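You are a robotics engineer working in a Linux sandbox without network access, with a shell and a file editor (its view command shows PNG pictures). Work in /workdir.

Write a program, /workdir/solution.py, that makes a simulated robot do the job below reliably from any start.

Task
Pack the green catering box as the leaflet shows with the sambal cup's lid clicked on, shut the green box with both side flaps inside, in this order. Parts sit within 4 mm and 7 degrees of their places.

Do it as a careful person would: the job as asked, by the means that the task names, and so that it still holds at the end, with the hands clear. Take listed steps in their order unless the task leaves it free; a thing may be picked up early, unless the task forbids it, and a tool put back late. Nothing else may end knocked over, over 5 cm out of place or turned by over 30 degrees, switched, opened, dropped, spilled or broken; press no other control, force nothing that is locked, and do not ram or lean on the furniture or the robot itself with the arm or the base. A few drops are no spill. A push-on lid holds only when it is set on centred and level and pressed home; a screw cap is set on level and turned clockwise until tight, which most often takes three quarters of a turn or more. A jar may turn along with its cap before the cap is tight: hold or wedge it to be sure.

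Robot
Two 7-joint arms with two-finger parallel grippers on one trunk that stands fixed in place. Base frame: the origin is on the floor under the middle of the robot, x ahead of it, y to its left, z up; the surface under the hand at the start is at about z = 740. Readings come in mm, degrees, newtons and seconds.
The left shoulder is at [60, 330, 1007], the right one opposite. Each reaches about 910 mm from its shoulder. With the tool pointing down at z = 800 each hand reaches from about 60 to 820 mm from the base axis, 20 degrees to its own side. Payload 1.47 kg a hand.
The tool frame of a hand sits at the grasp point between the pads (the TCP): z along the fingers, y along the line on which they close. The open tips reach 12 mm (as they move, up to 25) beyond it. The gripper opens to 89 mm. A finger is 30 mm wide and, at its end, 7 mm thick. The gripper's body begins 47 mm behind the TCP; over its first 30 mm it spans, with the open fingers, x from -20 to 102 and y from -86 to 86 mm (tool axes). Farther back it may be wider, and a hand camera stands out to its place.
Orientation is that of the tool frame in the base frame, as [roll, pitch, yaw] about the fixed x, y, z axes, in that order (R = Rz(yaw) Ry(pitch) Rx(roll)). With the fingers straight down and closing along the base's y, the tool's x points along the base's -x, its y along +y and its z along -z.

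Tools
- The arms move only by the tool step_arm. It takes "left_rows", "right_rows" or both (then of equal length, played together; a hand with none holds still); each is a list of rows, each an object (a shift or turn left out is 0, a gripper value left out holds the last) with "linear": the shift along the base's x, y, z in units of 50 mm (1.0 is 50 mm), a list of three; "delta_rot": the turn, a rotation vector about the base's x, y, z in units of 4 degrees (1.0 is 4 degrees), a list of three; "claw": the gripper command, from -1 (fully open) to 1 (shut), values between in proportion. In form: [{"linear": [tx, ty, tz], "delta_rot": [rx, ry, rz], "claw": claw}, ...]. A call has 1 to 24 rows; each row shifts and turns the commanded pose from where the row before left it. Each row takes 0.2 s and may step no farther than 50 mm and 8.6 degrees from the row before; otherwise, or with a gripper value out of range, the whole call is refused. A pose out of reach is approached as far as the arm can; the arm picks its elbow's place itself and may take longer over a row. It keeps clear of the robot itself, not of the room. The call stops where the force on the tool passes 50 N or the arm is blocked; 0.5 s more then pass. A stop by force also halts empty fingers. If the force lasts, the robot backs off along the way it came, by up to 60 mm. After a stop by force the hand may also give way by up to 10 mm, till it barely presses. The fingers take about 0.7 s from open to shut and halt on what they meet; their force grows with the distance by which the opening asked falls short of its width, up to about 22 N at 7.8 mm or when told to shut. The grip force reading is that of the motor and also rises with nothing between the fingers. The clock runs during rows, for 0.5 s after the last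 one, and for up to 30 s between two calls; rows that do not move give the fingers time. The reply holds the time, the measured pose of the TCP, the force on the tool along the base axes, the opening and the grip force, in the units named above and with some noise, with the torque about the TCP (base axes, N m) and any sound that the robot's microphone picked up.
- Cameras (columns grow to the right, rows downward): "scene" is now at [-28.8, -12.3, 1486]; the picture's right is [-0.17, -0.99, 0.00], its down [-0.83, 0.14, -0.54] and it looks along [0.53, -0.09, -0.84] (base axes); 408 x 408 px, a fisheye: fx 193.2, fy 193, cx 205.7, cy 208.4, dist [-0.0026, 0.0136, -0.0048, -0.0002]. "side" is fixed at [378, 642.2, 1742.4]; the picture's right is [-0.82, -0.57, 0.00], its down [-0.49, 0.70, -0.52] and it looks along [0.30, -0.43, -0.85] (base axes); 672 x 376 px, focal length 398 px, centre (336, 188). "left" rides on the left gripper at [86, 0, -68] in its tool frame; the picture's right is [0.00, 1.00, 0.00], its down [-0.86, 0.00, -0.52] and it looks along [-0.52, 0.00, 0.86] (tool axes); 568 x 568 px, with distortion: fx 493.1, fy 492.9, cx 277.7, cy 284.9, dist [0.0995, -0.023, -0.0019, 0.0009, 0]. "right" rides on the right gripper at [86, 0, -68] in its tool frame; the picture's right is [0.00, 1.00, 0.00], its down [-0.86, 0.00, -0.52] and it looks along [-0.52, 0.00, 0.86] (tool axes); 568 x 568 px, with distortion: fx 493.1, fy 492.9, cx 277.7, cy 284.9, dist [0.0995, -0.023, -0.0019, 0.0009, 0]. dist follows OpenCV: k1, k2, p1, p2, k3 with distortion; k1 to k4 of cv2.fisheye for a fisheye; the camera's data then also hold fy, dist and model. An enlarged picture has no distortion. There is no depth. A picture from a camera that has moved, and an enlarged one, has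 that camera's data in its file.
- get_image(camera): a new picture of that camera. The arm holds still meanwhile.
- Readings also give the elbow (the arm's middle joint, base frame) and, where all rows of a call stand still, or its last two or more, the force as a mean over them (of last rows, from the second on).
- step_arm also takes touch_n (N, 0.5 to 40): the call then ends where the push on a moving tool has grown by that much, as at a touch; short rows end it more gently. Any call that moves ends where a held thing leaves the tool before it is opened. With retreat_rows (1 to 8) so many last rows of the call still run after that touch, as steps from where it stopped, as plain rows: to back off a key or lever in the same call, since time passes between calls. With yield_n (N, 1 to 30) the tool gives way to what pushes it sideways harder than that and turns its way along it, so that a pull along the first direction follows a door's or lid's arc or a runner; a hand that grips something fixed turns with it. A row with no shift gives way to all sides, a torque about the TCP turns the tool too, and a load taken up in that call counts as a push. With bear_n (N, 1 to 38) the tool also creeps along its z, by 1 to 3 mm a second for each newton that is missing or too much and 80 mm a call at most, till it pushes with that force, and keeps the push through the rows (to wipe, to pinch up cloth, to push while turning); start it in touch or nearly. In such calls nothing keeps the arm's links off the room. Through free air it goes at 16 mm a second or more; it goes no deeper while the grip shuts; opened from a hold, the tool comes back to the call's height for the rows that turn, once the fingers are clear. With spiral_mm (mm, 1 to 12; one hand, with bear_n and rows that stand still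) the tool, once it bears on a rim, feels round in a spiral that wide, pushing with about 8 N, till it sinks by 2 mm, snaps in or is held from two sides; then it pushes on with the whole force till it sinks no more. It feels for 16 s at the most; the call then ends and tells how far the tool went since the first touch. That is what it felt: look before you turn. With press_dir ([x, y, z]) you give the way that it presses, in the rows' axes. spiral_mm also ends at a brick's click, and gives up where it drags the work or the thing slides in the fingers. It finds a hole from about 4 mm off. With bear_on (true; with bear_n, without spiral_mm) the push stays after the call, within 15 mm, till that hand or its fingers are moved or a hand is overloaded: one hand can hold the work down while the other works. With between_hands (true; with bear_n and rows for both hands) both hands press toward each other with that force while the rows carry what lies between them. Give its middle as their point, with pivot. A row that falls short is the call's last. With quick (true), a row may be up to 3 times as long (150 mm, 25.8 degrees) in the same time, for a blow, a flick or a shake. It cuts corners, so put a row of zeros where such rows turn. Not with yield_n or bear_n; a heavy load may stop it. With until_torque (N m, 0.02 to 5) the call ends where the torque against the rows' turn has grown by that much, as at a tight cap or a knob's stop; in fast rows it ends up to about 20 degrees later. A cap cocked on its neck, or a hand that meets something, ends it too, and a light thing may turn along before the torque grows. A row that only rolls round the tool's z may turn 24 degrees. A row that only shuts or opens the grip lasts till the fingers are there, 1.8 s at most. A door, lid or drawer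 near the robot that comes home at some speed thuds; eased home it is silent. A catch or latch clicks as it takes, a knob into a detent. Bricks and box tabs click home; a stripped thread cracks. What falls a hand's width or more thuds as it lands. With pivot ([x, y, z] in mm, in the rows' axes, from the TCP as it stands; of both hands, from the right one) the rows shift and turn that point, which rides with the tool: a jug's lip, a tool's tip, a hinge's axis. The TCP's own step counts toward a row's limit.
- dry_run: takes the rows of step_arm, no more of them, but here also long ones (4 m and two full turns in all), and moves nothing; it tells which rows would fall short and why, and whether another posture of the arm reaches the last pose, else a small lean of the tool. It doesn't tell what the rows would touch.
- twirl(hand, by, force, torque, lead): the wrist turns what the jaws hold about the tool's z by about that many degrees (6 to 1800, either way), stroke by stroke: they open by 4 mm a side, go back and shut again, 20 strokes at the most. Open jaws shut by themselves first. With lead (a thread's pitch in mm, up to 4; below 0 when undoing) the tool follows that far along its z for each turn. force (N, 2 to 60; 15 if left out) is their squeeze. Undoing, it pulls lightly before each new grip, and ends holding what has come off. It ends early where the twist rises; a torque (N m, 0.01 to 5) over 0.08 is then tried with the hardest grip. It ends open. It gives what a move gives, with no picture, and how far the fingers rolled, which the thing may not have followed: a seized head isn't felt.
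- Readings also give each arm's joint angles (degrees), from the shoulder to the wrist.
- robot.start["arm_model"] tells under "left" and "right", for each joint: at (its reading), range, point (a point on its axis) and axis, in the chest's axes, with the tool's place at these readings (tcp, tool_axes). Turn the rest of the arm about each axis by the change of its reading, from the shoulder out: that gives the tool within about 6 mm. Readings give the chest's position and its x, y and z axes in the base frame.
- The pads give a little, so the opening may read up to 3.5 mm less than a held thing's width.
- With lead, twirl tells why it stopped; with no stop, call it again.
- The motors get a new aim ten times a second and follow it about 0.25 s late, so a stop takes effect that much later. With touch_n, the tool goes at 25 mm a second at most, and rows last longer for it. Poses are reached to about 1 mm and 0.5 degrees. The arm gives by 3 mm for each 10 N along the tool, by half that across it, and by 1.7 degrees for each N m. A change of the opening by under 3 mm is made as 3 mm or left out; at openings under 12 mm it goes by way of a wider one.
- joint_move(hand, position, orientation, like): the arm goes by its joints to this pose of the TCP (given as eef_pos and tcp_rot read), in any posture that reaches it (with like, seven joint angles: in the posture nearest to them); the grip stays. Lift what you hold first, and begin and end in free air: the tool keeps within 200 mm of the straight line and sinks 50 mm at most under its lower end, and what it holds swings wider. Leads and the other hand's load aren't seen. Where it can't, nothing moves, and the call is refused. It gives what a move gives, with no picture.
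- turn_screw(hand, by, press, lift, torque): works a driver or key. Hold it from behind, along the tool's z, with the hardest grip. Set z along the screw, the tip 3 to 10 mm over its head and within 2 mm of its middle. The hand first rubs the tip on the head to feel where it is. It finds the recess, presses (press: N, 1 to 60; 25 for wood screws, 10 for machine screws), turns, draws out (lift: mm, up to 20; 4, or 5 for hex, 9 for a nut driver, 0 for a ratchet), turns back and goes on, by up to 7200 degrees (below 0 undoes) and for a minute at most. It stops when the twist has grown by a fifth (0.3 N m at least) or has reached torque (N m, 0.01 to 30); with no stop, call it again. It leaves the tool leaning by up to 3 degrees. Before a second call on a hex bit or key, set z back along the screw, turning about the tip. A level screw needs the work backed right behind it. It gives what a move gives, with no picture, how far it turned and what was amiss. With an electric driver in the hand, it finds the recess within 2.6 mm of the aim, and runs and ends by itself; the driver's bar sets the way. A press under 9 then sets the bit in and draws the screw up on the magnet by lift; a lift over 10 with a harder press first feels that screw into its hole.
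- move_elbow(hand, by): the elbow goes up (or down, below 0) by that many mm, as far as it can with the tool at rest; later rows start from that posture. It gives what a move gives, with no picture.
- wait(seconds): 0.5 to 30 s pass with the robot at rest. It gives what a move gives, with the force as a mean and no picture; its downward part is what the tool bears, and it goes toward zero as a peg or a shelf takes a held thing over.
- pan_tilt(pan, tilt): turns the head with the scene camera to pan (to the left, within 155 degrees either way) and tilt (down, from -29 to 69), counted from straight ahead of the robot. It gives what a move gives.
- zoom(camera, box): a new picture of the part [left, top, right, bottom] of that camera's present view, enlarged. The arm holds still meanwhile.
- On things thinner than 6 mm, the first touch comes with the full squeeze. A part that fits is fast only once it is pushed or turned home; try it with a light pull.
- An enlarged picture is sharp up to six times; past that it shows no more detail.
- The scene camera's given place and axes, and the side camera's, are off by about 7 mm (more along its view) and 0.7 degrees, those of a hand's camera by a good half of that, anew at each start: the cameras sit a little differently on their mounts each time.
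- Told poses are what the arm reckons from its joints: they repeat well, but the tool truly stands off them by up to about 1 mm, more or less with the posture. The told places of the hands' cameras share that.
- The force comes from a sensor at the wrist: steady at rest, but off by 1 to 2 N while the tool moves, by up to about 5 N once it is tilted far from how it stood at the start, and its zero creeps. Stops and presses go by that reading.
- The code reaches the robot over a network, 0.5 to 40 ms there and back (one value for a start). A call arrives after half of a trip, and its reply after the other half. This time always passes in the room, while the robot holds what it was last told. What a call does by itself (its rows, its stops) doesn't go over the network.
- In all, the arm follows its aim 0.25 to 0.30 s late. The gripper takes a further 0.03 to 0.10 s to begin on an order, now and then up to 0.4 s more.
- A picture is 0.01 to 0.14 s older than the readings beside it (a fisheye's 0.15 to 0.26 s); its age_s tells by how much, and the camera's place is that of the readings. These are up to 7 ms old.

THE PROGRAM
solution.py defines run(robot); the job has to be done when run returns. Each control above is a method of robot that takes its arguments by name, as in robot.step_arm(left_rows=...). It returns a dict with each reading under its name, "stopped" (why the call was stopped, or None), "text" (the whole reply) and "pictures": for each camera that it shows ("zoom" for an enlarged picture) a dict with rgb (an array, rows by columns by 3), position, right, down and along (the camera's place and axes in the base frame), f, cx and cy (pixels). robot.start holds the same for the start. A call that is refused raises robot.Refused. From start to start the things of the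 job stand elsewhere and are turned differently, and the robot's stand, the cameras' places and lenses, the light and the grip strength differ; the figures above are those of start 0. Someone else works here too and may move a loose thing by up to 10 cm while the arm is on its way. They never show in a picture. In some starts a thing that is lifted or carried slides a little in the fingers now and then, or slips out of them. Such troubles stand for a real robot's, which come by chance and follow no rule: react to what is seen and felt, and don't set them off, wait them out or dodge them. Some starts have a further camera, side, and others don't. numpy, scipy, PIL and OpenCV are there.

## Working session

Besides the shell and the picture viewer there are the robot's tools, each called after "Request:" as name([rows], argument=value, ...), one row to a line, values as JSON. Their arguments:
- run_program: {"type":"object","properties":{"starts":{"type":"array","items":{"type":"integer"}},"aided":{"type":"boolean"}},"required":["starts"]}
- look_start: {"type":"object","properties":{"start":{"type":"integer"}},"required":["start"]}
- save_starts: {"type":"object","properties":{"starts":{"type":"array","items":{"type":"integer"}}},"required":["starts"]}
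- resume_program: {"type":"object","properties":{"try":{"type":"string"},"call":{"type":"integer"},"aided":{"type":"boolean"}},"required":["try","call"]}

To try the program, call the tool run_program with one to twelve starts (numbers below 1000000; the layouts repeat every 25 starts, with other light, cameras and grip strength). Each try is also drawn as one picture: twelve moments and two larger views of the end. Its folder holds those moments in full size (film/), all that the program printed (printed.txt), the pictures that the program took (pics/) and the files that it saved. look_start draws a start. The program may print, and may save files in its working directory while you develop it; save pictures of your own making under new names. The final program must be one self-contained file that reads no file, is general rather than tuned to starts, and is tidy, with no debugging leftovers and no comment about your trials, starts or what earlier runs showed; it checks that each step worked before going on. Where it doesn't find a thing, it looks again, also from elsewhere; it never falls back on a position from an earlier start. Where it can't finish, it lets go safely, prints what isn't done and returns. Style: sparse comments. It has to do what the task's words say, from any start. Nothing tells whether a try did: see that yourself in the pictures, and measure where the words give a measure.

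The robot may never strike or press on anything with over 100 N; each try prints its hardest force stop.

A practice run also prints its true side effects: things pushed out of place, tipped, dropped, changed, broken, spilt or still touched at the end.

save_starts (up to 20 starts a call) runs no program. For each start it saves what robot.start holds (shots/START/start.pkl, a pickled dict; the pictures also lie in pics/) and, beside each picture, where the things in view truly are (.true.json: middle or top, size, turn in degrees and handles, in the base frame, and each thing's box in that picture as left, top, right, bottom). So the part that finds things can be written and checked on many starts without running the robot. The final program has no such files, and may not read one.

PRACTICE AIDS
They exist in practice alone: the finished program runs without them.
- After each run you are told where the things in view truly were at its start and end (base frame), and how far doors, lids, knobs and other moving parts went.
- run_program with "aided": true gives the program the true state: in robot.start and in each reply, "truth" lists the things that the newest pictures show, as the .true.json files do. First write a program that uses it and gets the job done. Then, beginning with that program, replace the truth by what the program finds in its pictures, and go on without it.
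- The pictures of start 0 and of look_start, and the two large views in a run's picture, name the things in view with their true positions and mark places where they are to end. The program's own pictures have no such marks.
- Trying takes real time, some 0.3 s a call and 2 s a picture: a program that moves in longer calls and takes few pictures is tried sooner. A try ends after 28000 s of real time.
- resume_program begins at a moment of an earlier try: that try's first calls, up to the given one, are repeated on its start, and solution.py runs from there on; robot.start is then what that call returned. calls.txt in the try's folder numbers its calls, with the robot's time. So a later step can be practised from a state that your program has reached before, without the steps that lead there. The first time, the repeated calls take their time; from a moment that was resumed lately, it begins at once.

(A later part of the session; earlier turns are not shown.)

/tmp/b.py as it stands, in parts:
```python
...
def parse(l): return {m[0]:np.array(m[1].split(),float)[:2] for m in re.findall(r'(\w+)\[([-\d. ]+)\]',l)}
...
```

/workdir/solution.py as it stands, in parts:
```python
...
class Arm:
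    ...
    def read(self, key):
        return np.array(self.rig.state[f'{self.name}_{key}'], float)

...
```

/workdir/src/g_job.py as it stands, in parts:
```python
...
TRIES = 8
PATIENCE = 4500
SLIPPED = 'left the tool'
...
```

```bash
cd /workdir; cat src/a_geom.py; sed -n 1,160p src/c_things.py
```

```text
"""Packs the green catering box as its leaflet shows, and shuts it. Units: mm, degrees, newtons."""
import collections
import contextlib
import copy
import functools
import itertools

import cv2
import numpy as np
from scipy.spatial.transform import Rotation

TABLE = 740.0
NEAREST_WALL = -500.0
OPEN = 88.9


class Trouble(Exception):
    """A step did not go as it should."""


class OutOfSight(Trouble):
    """A camera cannot get to where it should look from."""


# ---------------------------------------------------------------- geometry

def shift(x=0.0, y=0.0, z=0.0):
    pose = np.eye(4)
    pose[:3, 3] = x, y, z
    return pose


def spin(vector):
    pose = np.eye(4)
    pose[:3, :3] = Rotation.from_rotvec(vector, degrees=True).as_matrix()
    return pose


def rx(angle):
    return spin([angle, 0, 0])


def ry(angle):
    return spin([0, angle, 0])


def rz(angle):
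    return spin([0, 0, angle])


def inv(pose):
    return np.linalg.inv(pose)


def apply(pose, points):
    return np.asarray(points, float) @ pose[:3, :3].T + pose[:3, 3]


def norm(v):
    return np.linalg.norm(v, axis=-1)


def unit(v):
    return v / np.maximum(norm(v)[..., None], 1e-9)


def apart(a, b):
    return norm(a[:3, 3] - b[:3, 3])


def wrap(angle):
    return (angle + 180) % 360 - 180


def bearing(v):
    return np.degrees(np.arctan2(v[..., 1], v[..., 0]))


def yaw_of(pose):
    return bearing(pose[:3, 0])


def tilt_of(pose):
    return np.degrees(np.arccos(np.clip(pose[2, 2], -1, 1)))


def level(pose):
    return shift(*pose[:3, 3]) @ rz(yaw_of(pose))


def turn_between(a, b):
    return Rotation.from_matrix(b[..., :3, :3] @ np.swapaxes(a[..., :3, :3], -1, -2)).as_rotvec(degrees=True)


def downward(heading, lean=0.0):
    """Fingers down and camera toward heading, the wrist leaning back from it."""
    return rz(heading) @ ry(-lean) @ rx(180)


def block(xs, ys, zs, pose=np.eye(4)):
    """An oriented block, as its middle's pose and its half sizes."""
    span = np.array([xs, ys, zs], float)
    return pose @ shift(*span.mean(1)), np.abs(span[:, 1] - span[:, 0]) / 2


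def carried(pose, blocks):
    return [(pose @ middle, half) for middle, half in blocks]


def stacked(blocks):
    return np.array([middle for middle, _ in blocks]), np.array([half for _, half in blocks])


def distances(points, blocks):
    """From each point to each block."""
    middles, half = stacked(blocks)
    local = np.einsum('nmi,mij->nmj', points[:, None] - middles[:, :3, 3], middles[:, :3, :3])
    return norm(np.maximum(np.abs(local) - half, 0))


def clearance(some, others, beyond=80.0, sweep=np.zeros(3)):
    """The least gap between two sets of blocks while the first moves by sweep; below zero where they overlap."""
    if not some or not others:
        return beyond
    (a, half_a), (b, half_b) = stacked(some), stacked(others)
    offset = a[:, None, :3, 3] + sweep / 2 - b[:, :3, 3]
    i, j = np.nonzero(distances(a[:, :3, 3] + sweep / 2, others) - norm(half_a)[:, None] - norm(sweep) / 2 < beyond)
    if not len(i):
        return beyond
    a, b = a[i, :3, :3].transpose(0, 2, 1), b[j, :3, :3].transpose(0, 2, 1)
    axes = [a, b, np.cross(a[:, :, None], b[:, None]).reshape(-1, 9, 3)]
    axes = np.concatenate(axes + [np.cross(np.hstack([a, b]), sweep)] if sweep.any() else axes, 1)
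    spans = np.concatenate([a * half_a[i, :, None], b * half_b[j, :, None], offset[i, j, None]], 1)
    reach = np.abs(unit(axes) @ spans.transpose(0, 2, 1))
    gap = reach[..., 6] - reach[..., :6].sum(-1) - np.abs(unit(axes) @ sweep) / 2
    return min(beyond, np.where(norm(axes) > 1e-3, gap, -1e3).max(1).min())


def hidden(blocks, points, eye):
    """Which points are covered by the blocks, seen from eye."""
    if not blocks:
        return np.zeros(len(points), bool)
    middles, half = stacked(blocks)
    local = (np.vstack([eye, points]) - middles[:, None, :3, 3]) @ middles[:, :3, :3]
    start, half = local[:, :1], half[:, None]
    ray = local[:, 1:] - start + 1e-9
    a, b = (-half - start) / ray, (half - start) / ray
    enter, leave = np.minimum(a, b).max(-1), np.maximum(a, b).min(-1)
    return ((enter < leave) & (leave > 0) & (enter < 1 - 3 / norm(points - eye))).any(0)


# ---------------------------------------------------------------- the gripper, in its tool frame

MOUNT = shift(86, 0, -68) @ ry(-31.2) @ rz(90)


def tip(width):
    """How far the finger tips reach beyond the TCP."""
    return np.sqrt(55 ** 2 - (width / 2 - 9) ** 2) - 29.9


def finger_blocks(width):
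    y, z = width / 2, tip(width)
    knuckle = np.interp(width, [0, 27, OPEN], [50, 64, 86])
    parts = []
    for s in (1, -1):
        parts += [block((-15, 15), (s * y, s * (y + 7)), (z - 40, z)),
                  block((-9, 9), (s * (y + 6), s * (y + 14)), (z - 42, z - 10)),
                  block((-11, 11), (s * (y + 2), s * (y + 17.5)), (z - 54, z - 40)),
                  block((-11, 11), (s * (y + 2), s * (y + 17.5 + knuckle) / 2), (-45, z - 52)),
                  block((-11, 11), (0, s * knuckle), (-85, np.interp(width, [0, OPEN], [-36, -45])))]
    return parts


BODY = [block((-28, 28), (-52, 52), (-85, -47)), block((-38, 38), (-52, 52), (-155, -85)),
        block((-58, -30), (-16, 16), (-120, -82)), block((30, 111), (-22, 22), (-102, -62)),
        block((-48, 48), (-48, 48), (-290, -155))]


def hand_blocks(width):
    return finger_blocks(width) + BODY


# ---------------------------------------------------------------- the things, each with its origin in the middle of its base

RIM = (105.5, 69.1, 56.7)
FOOT = (95, 62.8)
LID = (101.9, 139.5)
LID_AT_REST = 105.0
ALMOST_IN = 65.0
HALF_SHUT = 48.0
FOLDED = 98.0
SPRUNG = 52.0
FLAP = [(0, 22.5), (18, 20), (26, 12), (47.5, 15), (47.5, 73), (0, 136)]
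DIVIDERS = [((-23.7, -58), (-23.7, 58)), ((-23.7, 8.2), (86, 8.2)), ((-86, -23.6), (-23.7, -23.6)),
            ((26.3, -58), (26.3, 8.2)), ((59, -58), (59, 8.2))]
EDGES = [(-86.7, -58.8), (86.7, -58.8), (86.7, 58.8), (-86.7, 58.8)]
WALLS = [(a, b, 19.3) for a, b in DIVIDERS] + [(a, b, 25.5) for a, b in zip(EDGES, EDGES[1:] + EDGES[:1])]
SIZE = {'box': (211, 138, 57), 'liner': (176, 120, 26), 'rice': (54, 75, 40), 'drumstick': (98, 42, 32), 'cup': (40, 40, 30),
        'cap': (45, 45, 10), 'tofu': (27, 56, 29), 'tempeh': (21, 57, 32), 'cucumber': (55, 26, 25)}
PLACE = {'liner': ('box', (0, 0, 1)), 'rice': ('liner', (-55.8, 17.7, 3)), 'drumstick': ('liner', (30.9, 33.5, 3)),
         'cup': ('liner', (0.4, -24.5, 3)), 'cap': ('cup', (0, 0, 23)), 'tofu': ('liner', (42.4, -25, 3)),
         'tempeh': ('liner', (72.8, -25, 3)), 'cucumber': ('liner', (-55.6, -40.8, 3))}
ORDER = ('liner', 'drumstick', 'rice', 'cup', 'cap', 'tofu', 'tempeh', 'cucumber')
THINGS = ('box',) + ORDER
ROUND = ('cup', 'cap')
FOODS = ('rice', 'drumstick', 'tofu', 'tempeh', 'cucumber')
# How a thing may come to lie after a fall, and from what tilt it drops back onto its base.
LYING = {'rice': [ry(82), ry(-82)], 'drumstick': [rx(75), rx(-75)], 'cup': [ry(85), ry(180)], 'tofu': [ry(90)], 'tempeh': [ry(90)]}
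STEADY = {'rice': 25, 'drumstick': 40, 'cup': 12, 'cap': 30, 'tofu': 18, 'tempeh': 10, 'cucumber': 30}


def middle(name, pose):
    return apply(pose, (0, 0, SIZE[name][2] / 2))


def lid_frame(angle):
    """In the box's frame; the lid runs along -y from its hinge, and is shut at 0."""
    return shift(0, *RIM[1:]) @ rx(-angle)


def flap_frame(side, angle, fold):
    return lid_frame(angle) @ shift(side * LID[0]) @ ry(side * fold)


def box_blocks(angle, *folds):
    parts = [block((-FOOT[0], FOOT[0]), (-FOOT[1], FOOT[1]), (0, 1)),
             block((-LID[0], LID[0]), (-LID[1] - 3, 0), (-0.5, 4), lid_frame(angle))]
    for side, fold in zip((-1, 1), folds):
        flap = flap_frame(side, angle, fold)
        parts += [block((-1, 0), (-66, 66), (0, 58), rz(90 - 90 * side) @ shift(FOOT[0]) @ ry(10.9)),
                  block((-1, 0), (-101, 101), (0, 57.4), rz(90 * side) @ shift(FOOT[1]) @ ry(7)),
                  block((0, side * 47.5), (-78, -13), (-0.5, 3), flap),
                  block((0, side * 24), (-115, -78), (-0.5, 3), flap)]
    return parts


def solid(name):
    x, y, z = np.array(SIZE[name]) / (2, 2, 1)
    if name == 'liner':
        return [block((-x, x), (-y, y), (0, 3))] + [
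            block((min(a[0], b[0]) - 1, max(a[0], b[0]) + 1), (min(a[1], b[1]) - 1, max(a[1], b[1]) + 1), (0, top))
            for a, b, top in WALLS]
    if name in ROUND:
        return [block((-0.96 * x, 0.96 * x), (-0.4 * x, 0.4 * x), (0, z), rz(a)) for a in (0, 45, 90, 135)]
    if name == 'drumstick':
        return [block((-x + 3, 2), (-y + 2, y - 2), (0, z - 3)), block((2, x), (-11, 11), (3, z - 6))]
    return [block((-x + 1, x - 1), (-y + 1, y - 1), (0, z - 2))]


def alike(name):
    """The turns about the vertical that leave a thing looking the same."""
    step = 30 if name in ROUND else 360 if name in ('box', 'liner', 'drumstick') else 180
    return np.array([rz(angle) for angle in range(0, 360, step)])


class Scene:
    """Where the things are believed to be, and the angles of the box's lid and flaps."""

    def __init__(self):
        self.at, self.trodden, self.dishes, self.failed, self.fallen = {}, [], [], [], set()
        self.hinges, self.clicked = np.array([LID_AT_REST, 0, 0]), False

    def after(self, name, pose):
        """The scene as it would be with a thing at another pose."""
        then = copy.deepcopy(self)
        then.move(name, pose)
        return then

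    def shape(self, name):
        return box_blocks(*self.hinges) if name == 'box' else solid(name)

    def blocks(self, *without):
        return [b for name, pose in self.at.items() if name not in without for b in carried(pose, self.shape(name))]

    def obstacles(self, *without):
        """The things, the table, the trunk, and what lies behind the things, where the leaflet and the bottle stand."""
        room = [block((0, 1200), (-900, 900), (TABLE - 50, TABLE)), block((-200, 150), (-200, 200), (0, 1600))]
        for y in range(-600, 601, 200):
            back = max([780] + [spot[0] + 50 for spot in self.trodden if abs(spot[1] - y) < 220])
            room.append(block((0, 200), (-100, 100), (0, 310), shift(back, y, TABLE) @ ry(30)))
        return self.blocks(*without) + room

    def inside(self, name):
        if name == 'box' or not {'box', name} <= self.at.keys():
            return False
        return (np.abs(middle(name, inv(self.at['box']) @ self.at[name])[:2]) < RIM[:2]).all()

    def stands(self, name):
        return tilt_of(self.at[name]) < 1 and self.at[name][2, 3] < TABLE + (30 if name == 'cap' else 6)

    def contents(self):
        return [name for name in ORDER if self.inside(name)]

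    def move(self, name, pose):
        if name == 'box':
            self.at.update({rider: pose @ inv(self.at[name]) @ self.at[rider] for rider in self.contents()})
        if name == 'cap' and self.clicked:
            self.at['cup'] = pose @ inv(shift(*PLACE['cap'][1]))
        self.at[name] = pose
        self.trodden.append(pose[:2, 3])

    def target(self, name):
        parent, spot = PLACE[name]
        base = self.target('cup') if name == 'cap' and self.clicked else self.at[parent]
        return shift(*base[:3, 3]) @ rz(yaw_of(self.at['box' if parent == 'box' else 'liner'])) @ shift(*spot)

    def error(self, name):
        """How far a thing is from its place, in mm and in degrees."""
        pose, target = self.at[name], self.target(name)
        turn = tilt_of(pose) if name in ROUND else norm(turn_between(pose @ alike(name), target)).min()
        return np.array([norm(middle(name, pose) - middle(name, target)), turn])

    def remedy(self, name):
        """The shift and the turn that bring a thing to its place, counted half from the liner and half from the box."""
        pose, ideal = self.at[name], self.after('liner', self.target('liner'))
        turns = turn_between(pose @ alike(name), self.target(name))[:, 2]
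        return ((self.target(name) + ideal.target(name)) / 2 - pose)[:2, 3], min(turns, key=abs) * (name in FOODS)

    def floors(self, name, point):
        """The heights of what may lie under a thing at that point."""
        if name != 'liner' and self.after(name, shift(*point)).inside(name):
            return [TABLE + (4 if self.inside('liner') else 1)]
        away = min((norm((dish[:3, 3] - point)[:2]) for dish, _ in self.dishes), default=0 if name in FOODS else np.inf)
        return [floor for floor, likely in ((TABLE, away > 40), (TABLE + 4, away < 100)) if likely]

    @property
    def capped(self):
        return self.clicked or self.inside('cap') and self.error('cap')[0] < 5

    def packed(self, name):
        if name == 'cup' and self.clicked:
            return True
        return self.inside(name) and (self.error(name) < (16 if name in ROUND else 10, 12)).all() and (name != 'cap' or self.clicked)


# ---------------------------------------------------------------- how each thing is held

def pinch(point, heading, lean, width, depth=0.0, roll=0.0):
    """The tool's pose when the pads' lowest corner reaches depth past point."""
    corner = np.interp(abs(lean), [0, 20], [15.5, 5])
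```

```bash
cd /workdir; cat src/f_plan.py; sed -n 470,484p src/g_job.py
```

```text
# ---------------------------------------------------------------- planning

SPARE = 4.0
UP = np.array([0, 0, 1.0])
ODD_STANCES = [(lean, 0) for lean in (-38, -30, -20, 0, 20, 32, 44, 53, 62)] + [(0, -7), (0, 7)]


def raised(pose, height):
    return shift(z=height) @ pose


def hover(pose, grasp, out=UP):
    """Where the tool carries a thing just before setting it down at pose."""
    return shift(*out * max(TABLE + HOVER - pose[2, 3], 25) / out[2]) @ pose @ grasp


def route(arm, start, goal, body, obstacles, box=None, margin=10.0, spare=0.0):
    """Stops on a low, free way for the blocks that ride on the tool: straight, or round an end of the box."""
    def gap(pose):
        return clearance(carried(pose, body), obstacles, margin)

    def free(pose):
        return gap(pose) >= min(margin, first + 0.1 * apart(pose, start), last + 0.1 * apart(pose, goal))

    def passable(a, b):
        poses = arm.path([a, b], 20, 8)[:0:-1]
        return (all(free(poses[k]) for k in np.argsort(np.arange(len(poses)) % 5, kind='stable'))
                and arm.solve(poses, spare, obstacles)[1].all())

    first, last, detours, known = gap(start) - 2, max(gap(goal), 0) - 2, [], {}
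    if box is not None:
        sideways = [*apply(inv(box), [start[:3, 3], goal[:3, 3]])[:, 1], -30, 190]
        detours = [apply(box, [(x, y, 0) for y in ys])[:, :2] for x in (-320, -250, -190, 190, 250, 320)
                   for count in (1, 2) for ys in itertools.permutations(sideways, count)]
    ways = [(0, None, np.zeros((0, 2)), ())]
    low, high = sorted((start[2, 3], goal[2, 3]))
    for height in {high, *(TABLE + h for h in (135, 180, 240, 300) if TABLE + h > low)}:
        climb = 8 * (high - low + abs(height - high))
        ways.append((climb + apart(start, goal), height, np.zeros((0, 2)), ()))
        for points, shares in itertools.product(detours, ((0.4, 0.8), (0, 1), (0, 0), (1, 1))):
            length = norm(np.diff([start[:2, 3], *points, goal[:2, 3]], axis=0)).sum()
            ways.append((climb + length + 40 * len(points), height, points, shares[:len(points)]))
    for _, height, points, shares in sorted(ways, key=lambda way: way[0]):
        stops = [goal]
        if height:
            up, over = (raised(pose, height - pose[2, 3]) for pose in (start, goal))
            between = arm.glide(up, over, (0, *shares, 1))
            between[1:-1, :2, 3] = points
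            stops = [q for p, q in zip([start, *between], [*between, goal]) if np.abs(p - q).max() > 0.01] or stops
        legs = {np.round(leg, 2).tobytes(): leg for leg in zip([start] + stops, stops)}
        for key in reversed(legs) if all(known.get(key, True) for key in legs) else ():
            known[key] = known.get(key) or passable(*legs[key])
            if not known[key]:
                break
        if all(map(known.get, legs)):
            return stops
    return None


def can_swing(arm, goal, obstacles, margin=25.0):
    """Whether the empty hand stays in free air if the joints turn straight to their angles at goal."""
    poses, points, _ = arm.forward(np.linspace(arm.read('joint angles'), arm.solve(goal)[0][0], 25))
    room, way = arm.leeway(poses, points, obstacles), poses[:, :3, 3]
    direct = norm(way - np.linspace(way[0], way[-1], len(way))).max() < 170 and way[:, 2].min() > way[[0, -1], 2].min() - 35
    return direct and room.min() >= min(room[0], 0) - 1 and all(
        clearance(carried(pose, hand_blocks(arm.width)), obstacles, margin) >= margin for pose in poses[::-1])


def room_for_hand(pose, width, obstacles, out=UP):
    """The least gap that the hand leaves on its way down to pose."""
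    return clearance(carried(pose, hand_blocks(width)), obstacles, 10, out * HOVER / out[2])


def straddles(scene, pose, width):
    """Whether a wall of the box would come between the fingers."""
    between = block((-15, 15), (-width / 2, width / 2), (tip(width) - 40, tip(width)), pose)
    return clearance([between], scene.blocks(*ORDER), 1) < 0


def shunned(scene, poses):
    """A cost for the tool's poses that have been tried in vain."""
    return sum(40 * ((norm((poses - pose)[..., :3, 3]) < 12) & (norm((poses - pose)[..., :3, 1:3]).sum(-1) < 0.3))
               for pose in scene.failed)


def strain(arm, poses, obstacles):
    """How awkward it is for an arm to come down to each pose; infinite where it cannot."""
    flat = poses.reshape(-1, 4, 4)
    joints, free = arm.solve(np.vstack([flat, raised(flat, HOVER)]), SPARE, obstacles)
    cost = np.maximum(np.abs(joints[:, 6]) - 60, 0) / 6 + np.maximum(55 - joints[:, 3], 0)
    cost += np.maximum(30 - joints[:, 5], 0) + np.maximum(-arm.side * np.tile(flat[:, 1, 3], 2), 0) / 10
    return np.where(free, cost, np.inf).reshape(2, *poses.shape[:-2]).max(0)


Transfer = collections.namedtuple('Transfer', 'cost arm turn grasp grip out')


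def transfers(arms, scene, name, goal, leeway=0.0, enough=4):
    """Ways to take a thing to goal in one go, the best first.

    The tool takes it at scene.at[name] @ turn @ grasp and leaves it at goal @ drop @ grasp."""
    grip, (poses, dislike) = GRIP[name], grasps(name)
    picks, places = scene.at[name] @ alike(name)[:, None] @ poses, goal @ grip.drop @ poses
    here = there = scene.obstacles(name)
    opening = grip.release + 3 if scene.inside(name) else grip.approach
    if name == 'box':
        here, there = here + carried(scene.at[name], lid_blocks(scene)), there + carried(goal, lid_blocks(scene))
    if name not in FOODS:
        here = here + scene.dishes
    options = []
    for arm in arms:
        other = carried(arm.other.rest, hand_blocks(OPEN))
        cost = dislike + strain(arm, places, there)
        for k in np.nonzero(np.isfinite(cost))[0]:
            gap = room_for_hand(places[k], grip.release, there + other)
            cost[k] += np.inf if gap < -2 - leeway else 5 * max(3 - gap, 0)
        useful = np.nonzero(np.isfinite(cost))[0]
        if len(useful):
            total = cost[useful] + strain(arm, picks[:, useful], here) + shunned(scene, picks[:, useful])
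            options += [(total[t, k], arm, t, useful[k], other) for t, k in zip(*np.nonzero(np.isfinite(total)))]
    found = []
    for cost, arm, t, k, other in sorted(options, key=lambda option: option[0]):
        if sum(way.cost <= cost for way in found) >= enough:
            break
        gap = room_for_hand(picks[t, k], opening, here + other)
        if gap > -leeway and (name == 'box' or not straddles(scene, picks[t, k], opening)):
            found.append(Transfer(cost + 4 * max(8 - gap, 0), arm, alike(name)[t], poses[k], grip._replace(approach=opening), UP))
    return sorted(found, key=lambda way: way.cost)


def can_pick(arms, scene, name):
    """Whether a thing can be gripped in one of the usual ways."""
    picks, obstacles = (scene.at[name] @ alike(name)[:, None] @ grasps(name)[0]).reshape(-1, 4, 4), scene.obstacles(name)
    opening = GRIP[name].release + 3 if scene.inside(name) else GRIP[name].approach
    reached = np.isfinite([strain(arm, picks, obstacles) for arm in arms]).any(0)
    return any(room_for_hand(pick, opening, obstacles + scene.dishes * (name not in FOODS)) > 0 and not straddles(scene, pick, opening)
               for pick in picks[reached])


def carrying_route(scene, name, way, goal):
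    body = hand_blocks(way.grip.width) + carried(inv(way.grasp), scene.shape(name))
    obstacles = scene.obstacles(name) + carried(way.arm.other.rest, hand_blocks(OPEN))
    start = hover(scene.at[name], way.turn @ way.grasp, way.out)
    return route(way.arm, start, hover(goal, way.grasp), body, obstacles, scene.at['box'], spare=SPARE / 2)


def best_transfer(arms, scene, name, goal, leeway=0.0):
    """The best transfer for which there is a free way, if any; one that keeps low is preferred."""
    found = []
    for way in transfers(arms, scene, name, goal, leeway)[:6]:
        if found and way.cost > min(found)[0]:
            break
        stops = carrying_route(scene, name, way, goal)
        if stops:
            found.append((way.cost + max(stop[2, 3] for stop in stops) - hover(goal, way.grasp)[2, 3], len(found), way))
    return min(found)[2] if found else None


def way_out(scene, arm):
    """The shift over the table that a load needs before it can rise past the box's lid, if it needs one."""
    name, out = arm.load.name, arm.load.way.out
    if name == 'box' or scene.after(name, arm.load.origin).inside(name):
        return None
    box, others = carried(scene.at['box'], scene.shape('box')), scene.blocks()
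    load, body = (carried(raised(arm.pose, 5), blocks) for blocks in (arm.burden, arm.burden + hand_blocks(arm.width)))
    if clearance(load, box, 10, out * HOVER / out[2]) > 3:
        return None
    for reach, heading in itertools.product(range(15, 121, 15), range(0, 360, 30)):
        aside = shift(*reach * rz(heading)[:3, 0])
        if (clearance(carried(aside, body), box, 10, out * HOVER / out[2]) > 6
                and clearance(body, others, 10, aside[:3, 3]) >= min(clearance(body, others, 10), 3) - 1
                and np.isfinite(strain(arm, aside @ arm.pose, others))):
            return aside
    return None


def odd_grasps(name, pose):
    """Ways to grip a thing across any of its sides, however it lies: (dislike, the tool's pose, grip)."""
    points, usual = np.vstack(FORMS[name]), grasps(name)[0][0, :3, 1]
    centre = apply(pose, (-20, 0, 14.3)) if name == 'drumstick' else middle(name, pose)
    height = centre[2] - apply(pose, points)[:, 2].min()
    sides = [(rz if name in ROUND else rx)(angle)[:3, 1] for angle in range(0, 180, 15)]
    if name not in (*ROUND, 'drumstick'):
        sides = np.eye(3)
    for side, sign in itertools.product(sides, (1, -1)):
        across, wider = sign * pose[:3, :3] @ side, np.ptp(points @ side) - np.ptp(points @ usual)
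        grip = Grip(*np.minimum(np.array(GRIP[name][:4]) + wider, OPEN), np.eye(4))
        roll = np.degrees(np.arcsin(np.clip(across[2], -1, 1)))
        if grip.width < 78 and abs(roll) < 40:
            for (lean, aside), depth in itertools.product(ODD_STANCES, {min(height - 2, d) for d in (2, 4, 7, 14)}):
                tool = pinch(centre, bearing(across) - 90, lean, grip.width, depth, roll) @ shift(aside)
                yield abs(lean) / 3 + abs(aside) / 2 + abs(roll) + 2 * (min(height - 2, 10) - min(depth, 10)), tool, grip


@functools.cache
def attitudes():
    ways = np.array(list(itertools.product(range(-58, 65, 2), range(-35, 36, 5))))
    return np.array([rx(roll) @ downward(0, lean) for lean, roll in ways]), np.abs(ways) @ (0.3, 1)


def footing(name, grasp, grip, rest):
    """The cost of letting a thing go so that it comes to lie as rest says, and its pose then, above the origin."""
    (turns, dislike), unit_block = attitudes(), corners((-1, 1), (-1, 1), (-1, 1))
    hand = np.vstack([apply(pose, unit_block * half) for width in (grip.width, grip.release) for pose, half in hand_blocks(width)])
    ups, thing = turns[:, 2, :3], apply(inv(grasp), np.vstack(FORMS[name]))
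    tilt = np.degrees(np.arccos(np.clip(ups @ (grasp if name in ROUND else rest @ grasp)[2, :3], -1, 1)))
    tilt = np.abs(tilt - tilt_of(rest) * (name in ROUND)) / (STEADY[name] if tilt_of(rest) < 1 else 8)
    fall = np.maximum((thing @ ups.T).min(0) - (hand @ ups.T).min(0) + 3, 0)
    cost = np.where((tilt < 1) & (fall < 9), 60 * tilt ** 2 + 1.5 * fall + dislike, np.inf)
    pose = turns[cost.argmin()] @ inv(grasp)
    return cost.min(), laid(name, shift(*-middle(name, pose)) @ pose, TABLE + fall[cost.argmin()])


def odd_transfers(arms, scene, name, rest):
    """Ways to take up a thing that lies awkwardly, the best first, each with the pose for letting it go."""
    pose, found = scene.at[name], []
    ways = [(dislike, tool, grip, *footing(name, inv(pose) @ tool, grip, rest)) for dislike, tool, grip in odd_grasps(name, pose)]
    ways = [(dislike + cost, tool, grip, release) for dislike, tool, grip, cost, release in ways if np.isfinite(cost)]
    for arm in arms if ways else ():
        tools = np.array([way[1] for way in ways])
        obstacles = scene.obstacles(name) + carried(arm.other.rest, hand_blocks(OPEN))
        for (cost, tool, grip, release), more in zip(ways, strain(arm, tools, obstacles) + shunned(scene, tools)):
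            for out, opening in itertools.product((UP, -tool[:3, 2]), (grip.approach, grip.release + 4)) if np.isfinite(more) else ():
                gap, above = room_for_hand(tool, opening, obstacles, out), hover(pose, inv(pose) @ tool, out)
                if (gap > 0.5 and not straddles(scene, tool, opening) and room_for_hand(above, opening, obstacles) > min(gap + 2, 5)
                        and arm.solve(above, SPARE, obstacles)[1][0]):
                    more += 3 * (8 - min(gap, 8)) + grip.approach - opening + 30 * (room_for_hand(tool, opening, scene.dishes, out) < 0)
                    found.append((Transfer(cost + more, arm, np.eye(4), inv(pose) @ tool, grip._replace(approach=opening), out), release))
                    break
    return sorted(found, key=lambda pair: pair[0].cost)


def landings(scene, name, way, release):
    """Free places at which the tool can let go of a thing, the best first."""
    obstacles = scene.obstacles(name) + scene.dishes + carried(way.arm.other.rest, hand_blocks(OPEN))
    places = [spot[:2, 3] for spot in side_spots(scene, name) if abs(yaw_of(spot)) < 1]
    poses = np.array([shift(*place) @ rz(yaw) @ release for place in places for yaw in range(0, 360, 30)])
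    costs = strain(way.arm, poses @ way.grasp, obstacles) + np.arange(len(poses)) // 12 * 2
    for k in np.argsort(costs)[:60]:
        if np.isfinite(costs[k]) and room_for_hand(poses[k] @ way.grasp, way.grip.approach, obstacles) > 1:
            yield poses[k]


def rescue_plan(arms, scene, name, detour=True):
    """A transfer and a spot by which a thing gets upright onto the free table, or else lies better for that."""
    sides = [rest for lying in LYING.get(name, []) if tilt_of(lying) < 100 for rest in (lying, inv(lying))]
    upturned = [rx(180)] if tilt_of(scene.at[name]) > 150 else []
    for rest in [np.eye(4)] + (sides + upturned) * detour:
        for way, release in odd_transfers(arms, scene, name, rest)[:6]:
            for spot in itertools.islice(landings(scene, name, way, release), 6):
                if carrying_route(scene, name, way, spot) and (
                        not 80 < tilt_of(rest) < 100 or rescue_plan(arms, scene.after(name, laid(name, spot, TABLE)), name, False)):
                    return way, spot
    return None


def handover(arms, scene, name):
    """How an upturned cap goes from hand to hand: the first transfer, the poses it passes, the second transfer, and a spot."""
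    def own_side(way, release):
        return next(landings(scene.after(name, shift(450, 250 * way.arm.side, TABLE)), name, way, release), None)

    obstacles, grip = scene.obstacles(name), GRIP[name]
    for first, release in odd_transfers(arms, scene, name, ry(180))[:24:3]:
        taker, heading, stage = first.arm.other, bearing(first.grasp[:3, 1]), own_side(first, release)
        seconds = [Transfer(0, taker, np.eye(4), pinch((0, 0, 1.5), heading + turn, 0, grip.width), grip, UP) for turn in (0, 180)]
        meetings = np.array([shift(x, 0, TABLE + 320) @ rz(yaw) @ rx(-90 * taker.side) @ rz(roll)
                             for x in (400, 480) for yaw in (-25, 0, 25) for roll in range(0, 360, 15)])
        costs = np.array([sum(strain(way.arm, meetings @ way.grasp, obstacles) + 100 * (meetings @ way.grasp)[:, 2, 1] ** 4
                              for way in (first, second)) for second in seconds])
        k, m = np.unravel_index(costs.argmin(), costs.shape)
        spot = own_side(seconds[k], shift(z=TABLE))
        if (np.isfinite(costs[k, m]) and stage is not None and spot is not None and carrying_route(scene, name, first, stage)
                and carrying_route(scene.after(name, stage), name, first._replace(out=UP), meetings[m])):
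            return first, (stage, meetings[m]), seconds[k], spot
    return None


def righting(arms, scene, name):
    upturned = name == 'cap' and tilt_of(scene.at[name]) > 120
    return name in STEADY and (handover if upturned else rescue_plan)(arms, scene, name)


def finger_rest(arms, scene, name):
    """The best arm, and its pose, for laying the shut fingers on top of a thing in the box."""
    base = shift(*scene.at[name][:2, 3], scene.target(name)[2, 3]) @ rz(yaw_of(scene.at['liner']))
    top = (-17, 0, 30) if name == 'drumstick' else (0, 0, SIZE[name][2] - 0.5)
    ways = [(heading, roll) for heading in (0, 180) for roll in (0, 10 if heading == 0 else -10)]
    poses = np.array([base @ pinch(top, heading, 0, 0, roll=roll) for heading, roll in ways])
    others = scene.obstacles(name)
    cost = [2 * abs(roll) + 10 * max(3 - room_for_hand(pose, 0, others), 0) for pose, (_, roll) in zip(poses, ways)]
    costs = np.array([cost + strain(arm, poses, others) for arm in arms])
    best, k = np.unravel_index(costs.argmin(), costs.shape)
    return (arms[best], poses[k]) if costs.min() < 100 else None


def lid_blocks(scene):
    return [scene.shape('box')[k] for k in (1, 4, 5, 8, 9)]


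def can_fork(arms, box, lid, spare=0.0):
    """Whether both hands can get at the flaps and turn them in."""
    stages = [(lid, 0, 34, 35, 0, 45), (lid, 0, 7, 20), (lid, FOLDED, 7, 20)]
    return all(arm.solve([box @ fork(-arm.side, *stage) for stage in stages], spare)[1].all() for arm in arms)


def can_shut(arms, box):
    return can_fork(arms, box, LID_AT_REST + 4, SPARE) and all(
        arm.solve([box @ fork(-arm.side, 85, FOLDED), box @ fork(-arm.side, 85, FOLDED, 14, 85)], SPARE)[1].all()
        and arm.solve(box @ fork(-arm.side, HALF_SHUT, FOLDED, 14, 80))[0][0, 3] < 167 for arm in arms)


def box_room(pose, lid):
    back = apply(lid_frame(lid), (0, -LID[1], 0))[1] + 5
    return [block((-108, 108), (-72, 72), (0, 57), pose), block((-150, 150), (72, back), (0, 195), pose)]


def box_spots(arms, scene):
    """Poses for the box in which both arms can shut it, the best first, each with the things that are in its way."""
    loose = {name: carried(scene.at[name], solid(name)) for name in ('liner', 'cup', 'cap') if not scene.inside(name)}
    others, spots = scene.blocks('box', *loose, *scene.contents()) + scene.dishes, []
    grid = itertools.product(range(370, 540, 32), range(-140, 141, 35), range(-120, -59, 15))
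    for pose in [scene.at['box']] + [shift(x, y, TABLE) @ rz(yaw) for x, y, yaw in grid]:
        x, y, turn = pose[0, 3], pose[1, 3], abs(wrap(yaw_of(pose) + 90))
        room = box_room(pose, scene.hinges[0])
        gaps = {name: clearance(room, blocks, 55) for name, blocks in loose.items()}
        in_way = [name for name in gaps if gaps[name] < 15]
        gap = min([clearance(room, others, 55)] + [gaps[name] for name in gaps if name not in in_way])
        if gap > 8 and turn < 35:
            cost = turn + 0.3 * abs(y) + 0.2 * abs(x - 450) + max(400 - x, 0) - gap + 80 * len(in_way)
            spots.append((cost - 25 * (pose is scene.at['box']), pose, in_way))
    return (spot[1:] for spot in sorted(spots, key=lambda spot: spot[0]) if can_shut(arms, spot[1]))


def drag_plan(arms, scene, wanted):
    """A pinch of the box's wall, above what it holds, and a spot to draw the box to where the scene is as wanted."""
    box, grip, (poses, dislike) = scene.at['box'], GRIP['box']._replace(approach=14), grasps('box')
    poses, shape = raised(poses, 6), scene.shape('box')
    obstacles, others = scene.obstacles('box') + carried(box, lid_blocks(scene)), scene.blocks('box', *scene.contents()) + scene.dishes
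    dislike = dislike + [np.inf if room_for_hand(box @ pose, grip.approach, obstacles) < 1 else 0 for pose in poses]
    for spot, in_way in itertools.islice(box_spots(arms, scene), 40):
        costs = np.array([dislike + strain(arm, box @ poses, obstacles) + strain(arm, spot @ poses, others) for arm in arms])
        gaps = [clearance(carried(shift(*s * (spot - box)[:3, 3]) @ box @ spin(s * turn_between(box, spot)), shape), others, 10)
                for s in np.linspace(0, 1, 12)]
        if not in_way and np.isfinite(costs.min()) and min(gaps) > min(gaps[0], 6) - 1 and wanted(scene.after('box', spot)):
            best, k = np.unravel_index(costs.argmin(), costs.shape)
            return Transfer(costs.min(), arms[best], np.eye(4), poses[k], grip, UP), spot
    return None


def side_spots(scene, name, reserved=()):
    """Free places on the table to set a thing down and take it anew, the nearest first."""
    others, spots = scene.blocks(name) + scene.dishes + list(reserved), []
    for x, y, yaw in itertools.product(range(360, 730, 60), range(-420, 421, 60), range(0, 360, 45)):
        pose = shift(x, y, TABLE) @ rz(yaw)
        gap = clearance(carried(pose, solid(name)[:1]), others, 60)
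        if gap > 25:
            spots.append((norm(pose[:2, 3] - scene.at[name][:2, 3]) - 4 * gap + abs(wrap(yaw - yaw_of(scene.at[name]))), pose))
    return [pose for _, pose in sorted(spots, key=lambda spot: spot[0])]


def hard_things(arms, scene, box):
    """How many things could not go straight into the box, if it stood at that pose."""
    future, count = scene.after('box', box), 0
    for name in ORDER:
        goal = future.target(name)
        count += not transfers(arms, future, name, goal, enough=1)
        future.at[name] = goal
    return count
        return bool(plan)

    def uncover(self, name):
        """Draws the box away from a thing that lies too close to it to be gripped; False if that is of no use."""
        close = name != 'box' and not self.scene.inside(name) and apart(self.scene.at[name], self.scene.at['box']) < 280
        drawn = close and (self.drag_box(lambda scene: scene.stands(name) and can_pick(self.arms, scene, name))
                           or self.drag_box(lambda scene: righting(self.arms, scene, name)))
        if drawn:
            self.hunt(name, self.middle(name))
        return drawn

    def drag_box(self, wanted):
        plan = drag_plan(self.arms, self.scene, wanted)
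        if plan:
            (way, spot), arm = plan, plan[0].arm
```

```bash
cd /workdir; export OMP_NUM_THREADS=1 OPENBLAS_NUM_THREADS=1; sed -i 's/^PATIENCE = 4500/PATIENCE = 2400/' src/g_job.py; cat mk.sh; ./mk.sh src/*.py; python3 -m pyflakes solution.py 2>&1 | head; python3 - <<'E'
import ast,re
s=open('solution.py').read(); t=ast.parse(s)
names=set()
for n in ast.walk(t):
    if isinstance(n,(ast.FunctionDef,ast.ClassDef)): names.add(n.name)
for n in t.body:
    if isinstance(n,ast.Assign):
        for x in n.targets:
            for y in ast.walk(x):
                if isinstance(y,ast.Name): names.add(y.id)
print([n for n in names if len(re.findall(r'\b'+n+r'\b',s))<2])
print(len(s.splitlines()), max(map(len,s.splitlines())))
E
grep -n "#" solution.py | grep -v -- "-----"; grep -n "open(\|truth\|print(" solution.py; rm -rf src_069; cp -r src src_069
```

```text
#!/bin/bash
cd /workdir; cat "$@" > solution.py; python3 -m py_compile solution.py
python3.13: No module named pyflakes
['run']
2201 146
373:# How a thing may come to lie after a fall, and from what tilt it drops back onto its base.
553:# Ranges of log(red/green), log(green/blue) and log(green), all counted from the table's grey.
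608:# Things with the same outline upside down: the frame about whose x they turn over, and a corner of their top in it.
732:        if tone == 'walls':  # darker than the level faces above and below them
834:    if name in PALE:  # the steel dishes have this hue too, but are not light from every side
858:# How far a fit may stray from its guess, along and about three axes.
1686:            if arm.grip(arm.width - 2):  # food that has shifted between the pads is taken anew, not squeezed harder
2104:            for angles in np.linspace(lid, HALF_SHUT, 21)[1:].reshape(5, 4):  # the pinching hand keeps the box down on the table
1983:                print(f'Trying again: {trouble}')
2198:        print('The box is packed and shut.')
2200:        print(f'Giving up: {trouble}. Not done: {", ".join(steps)}.')
```

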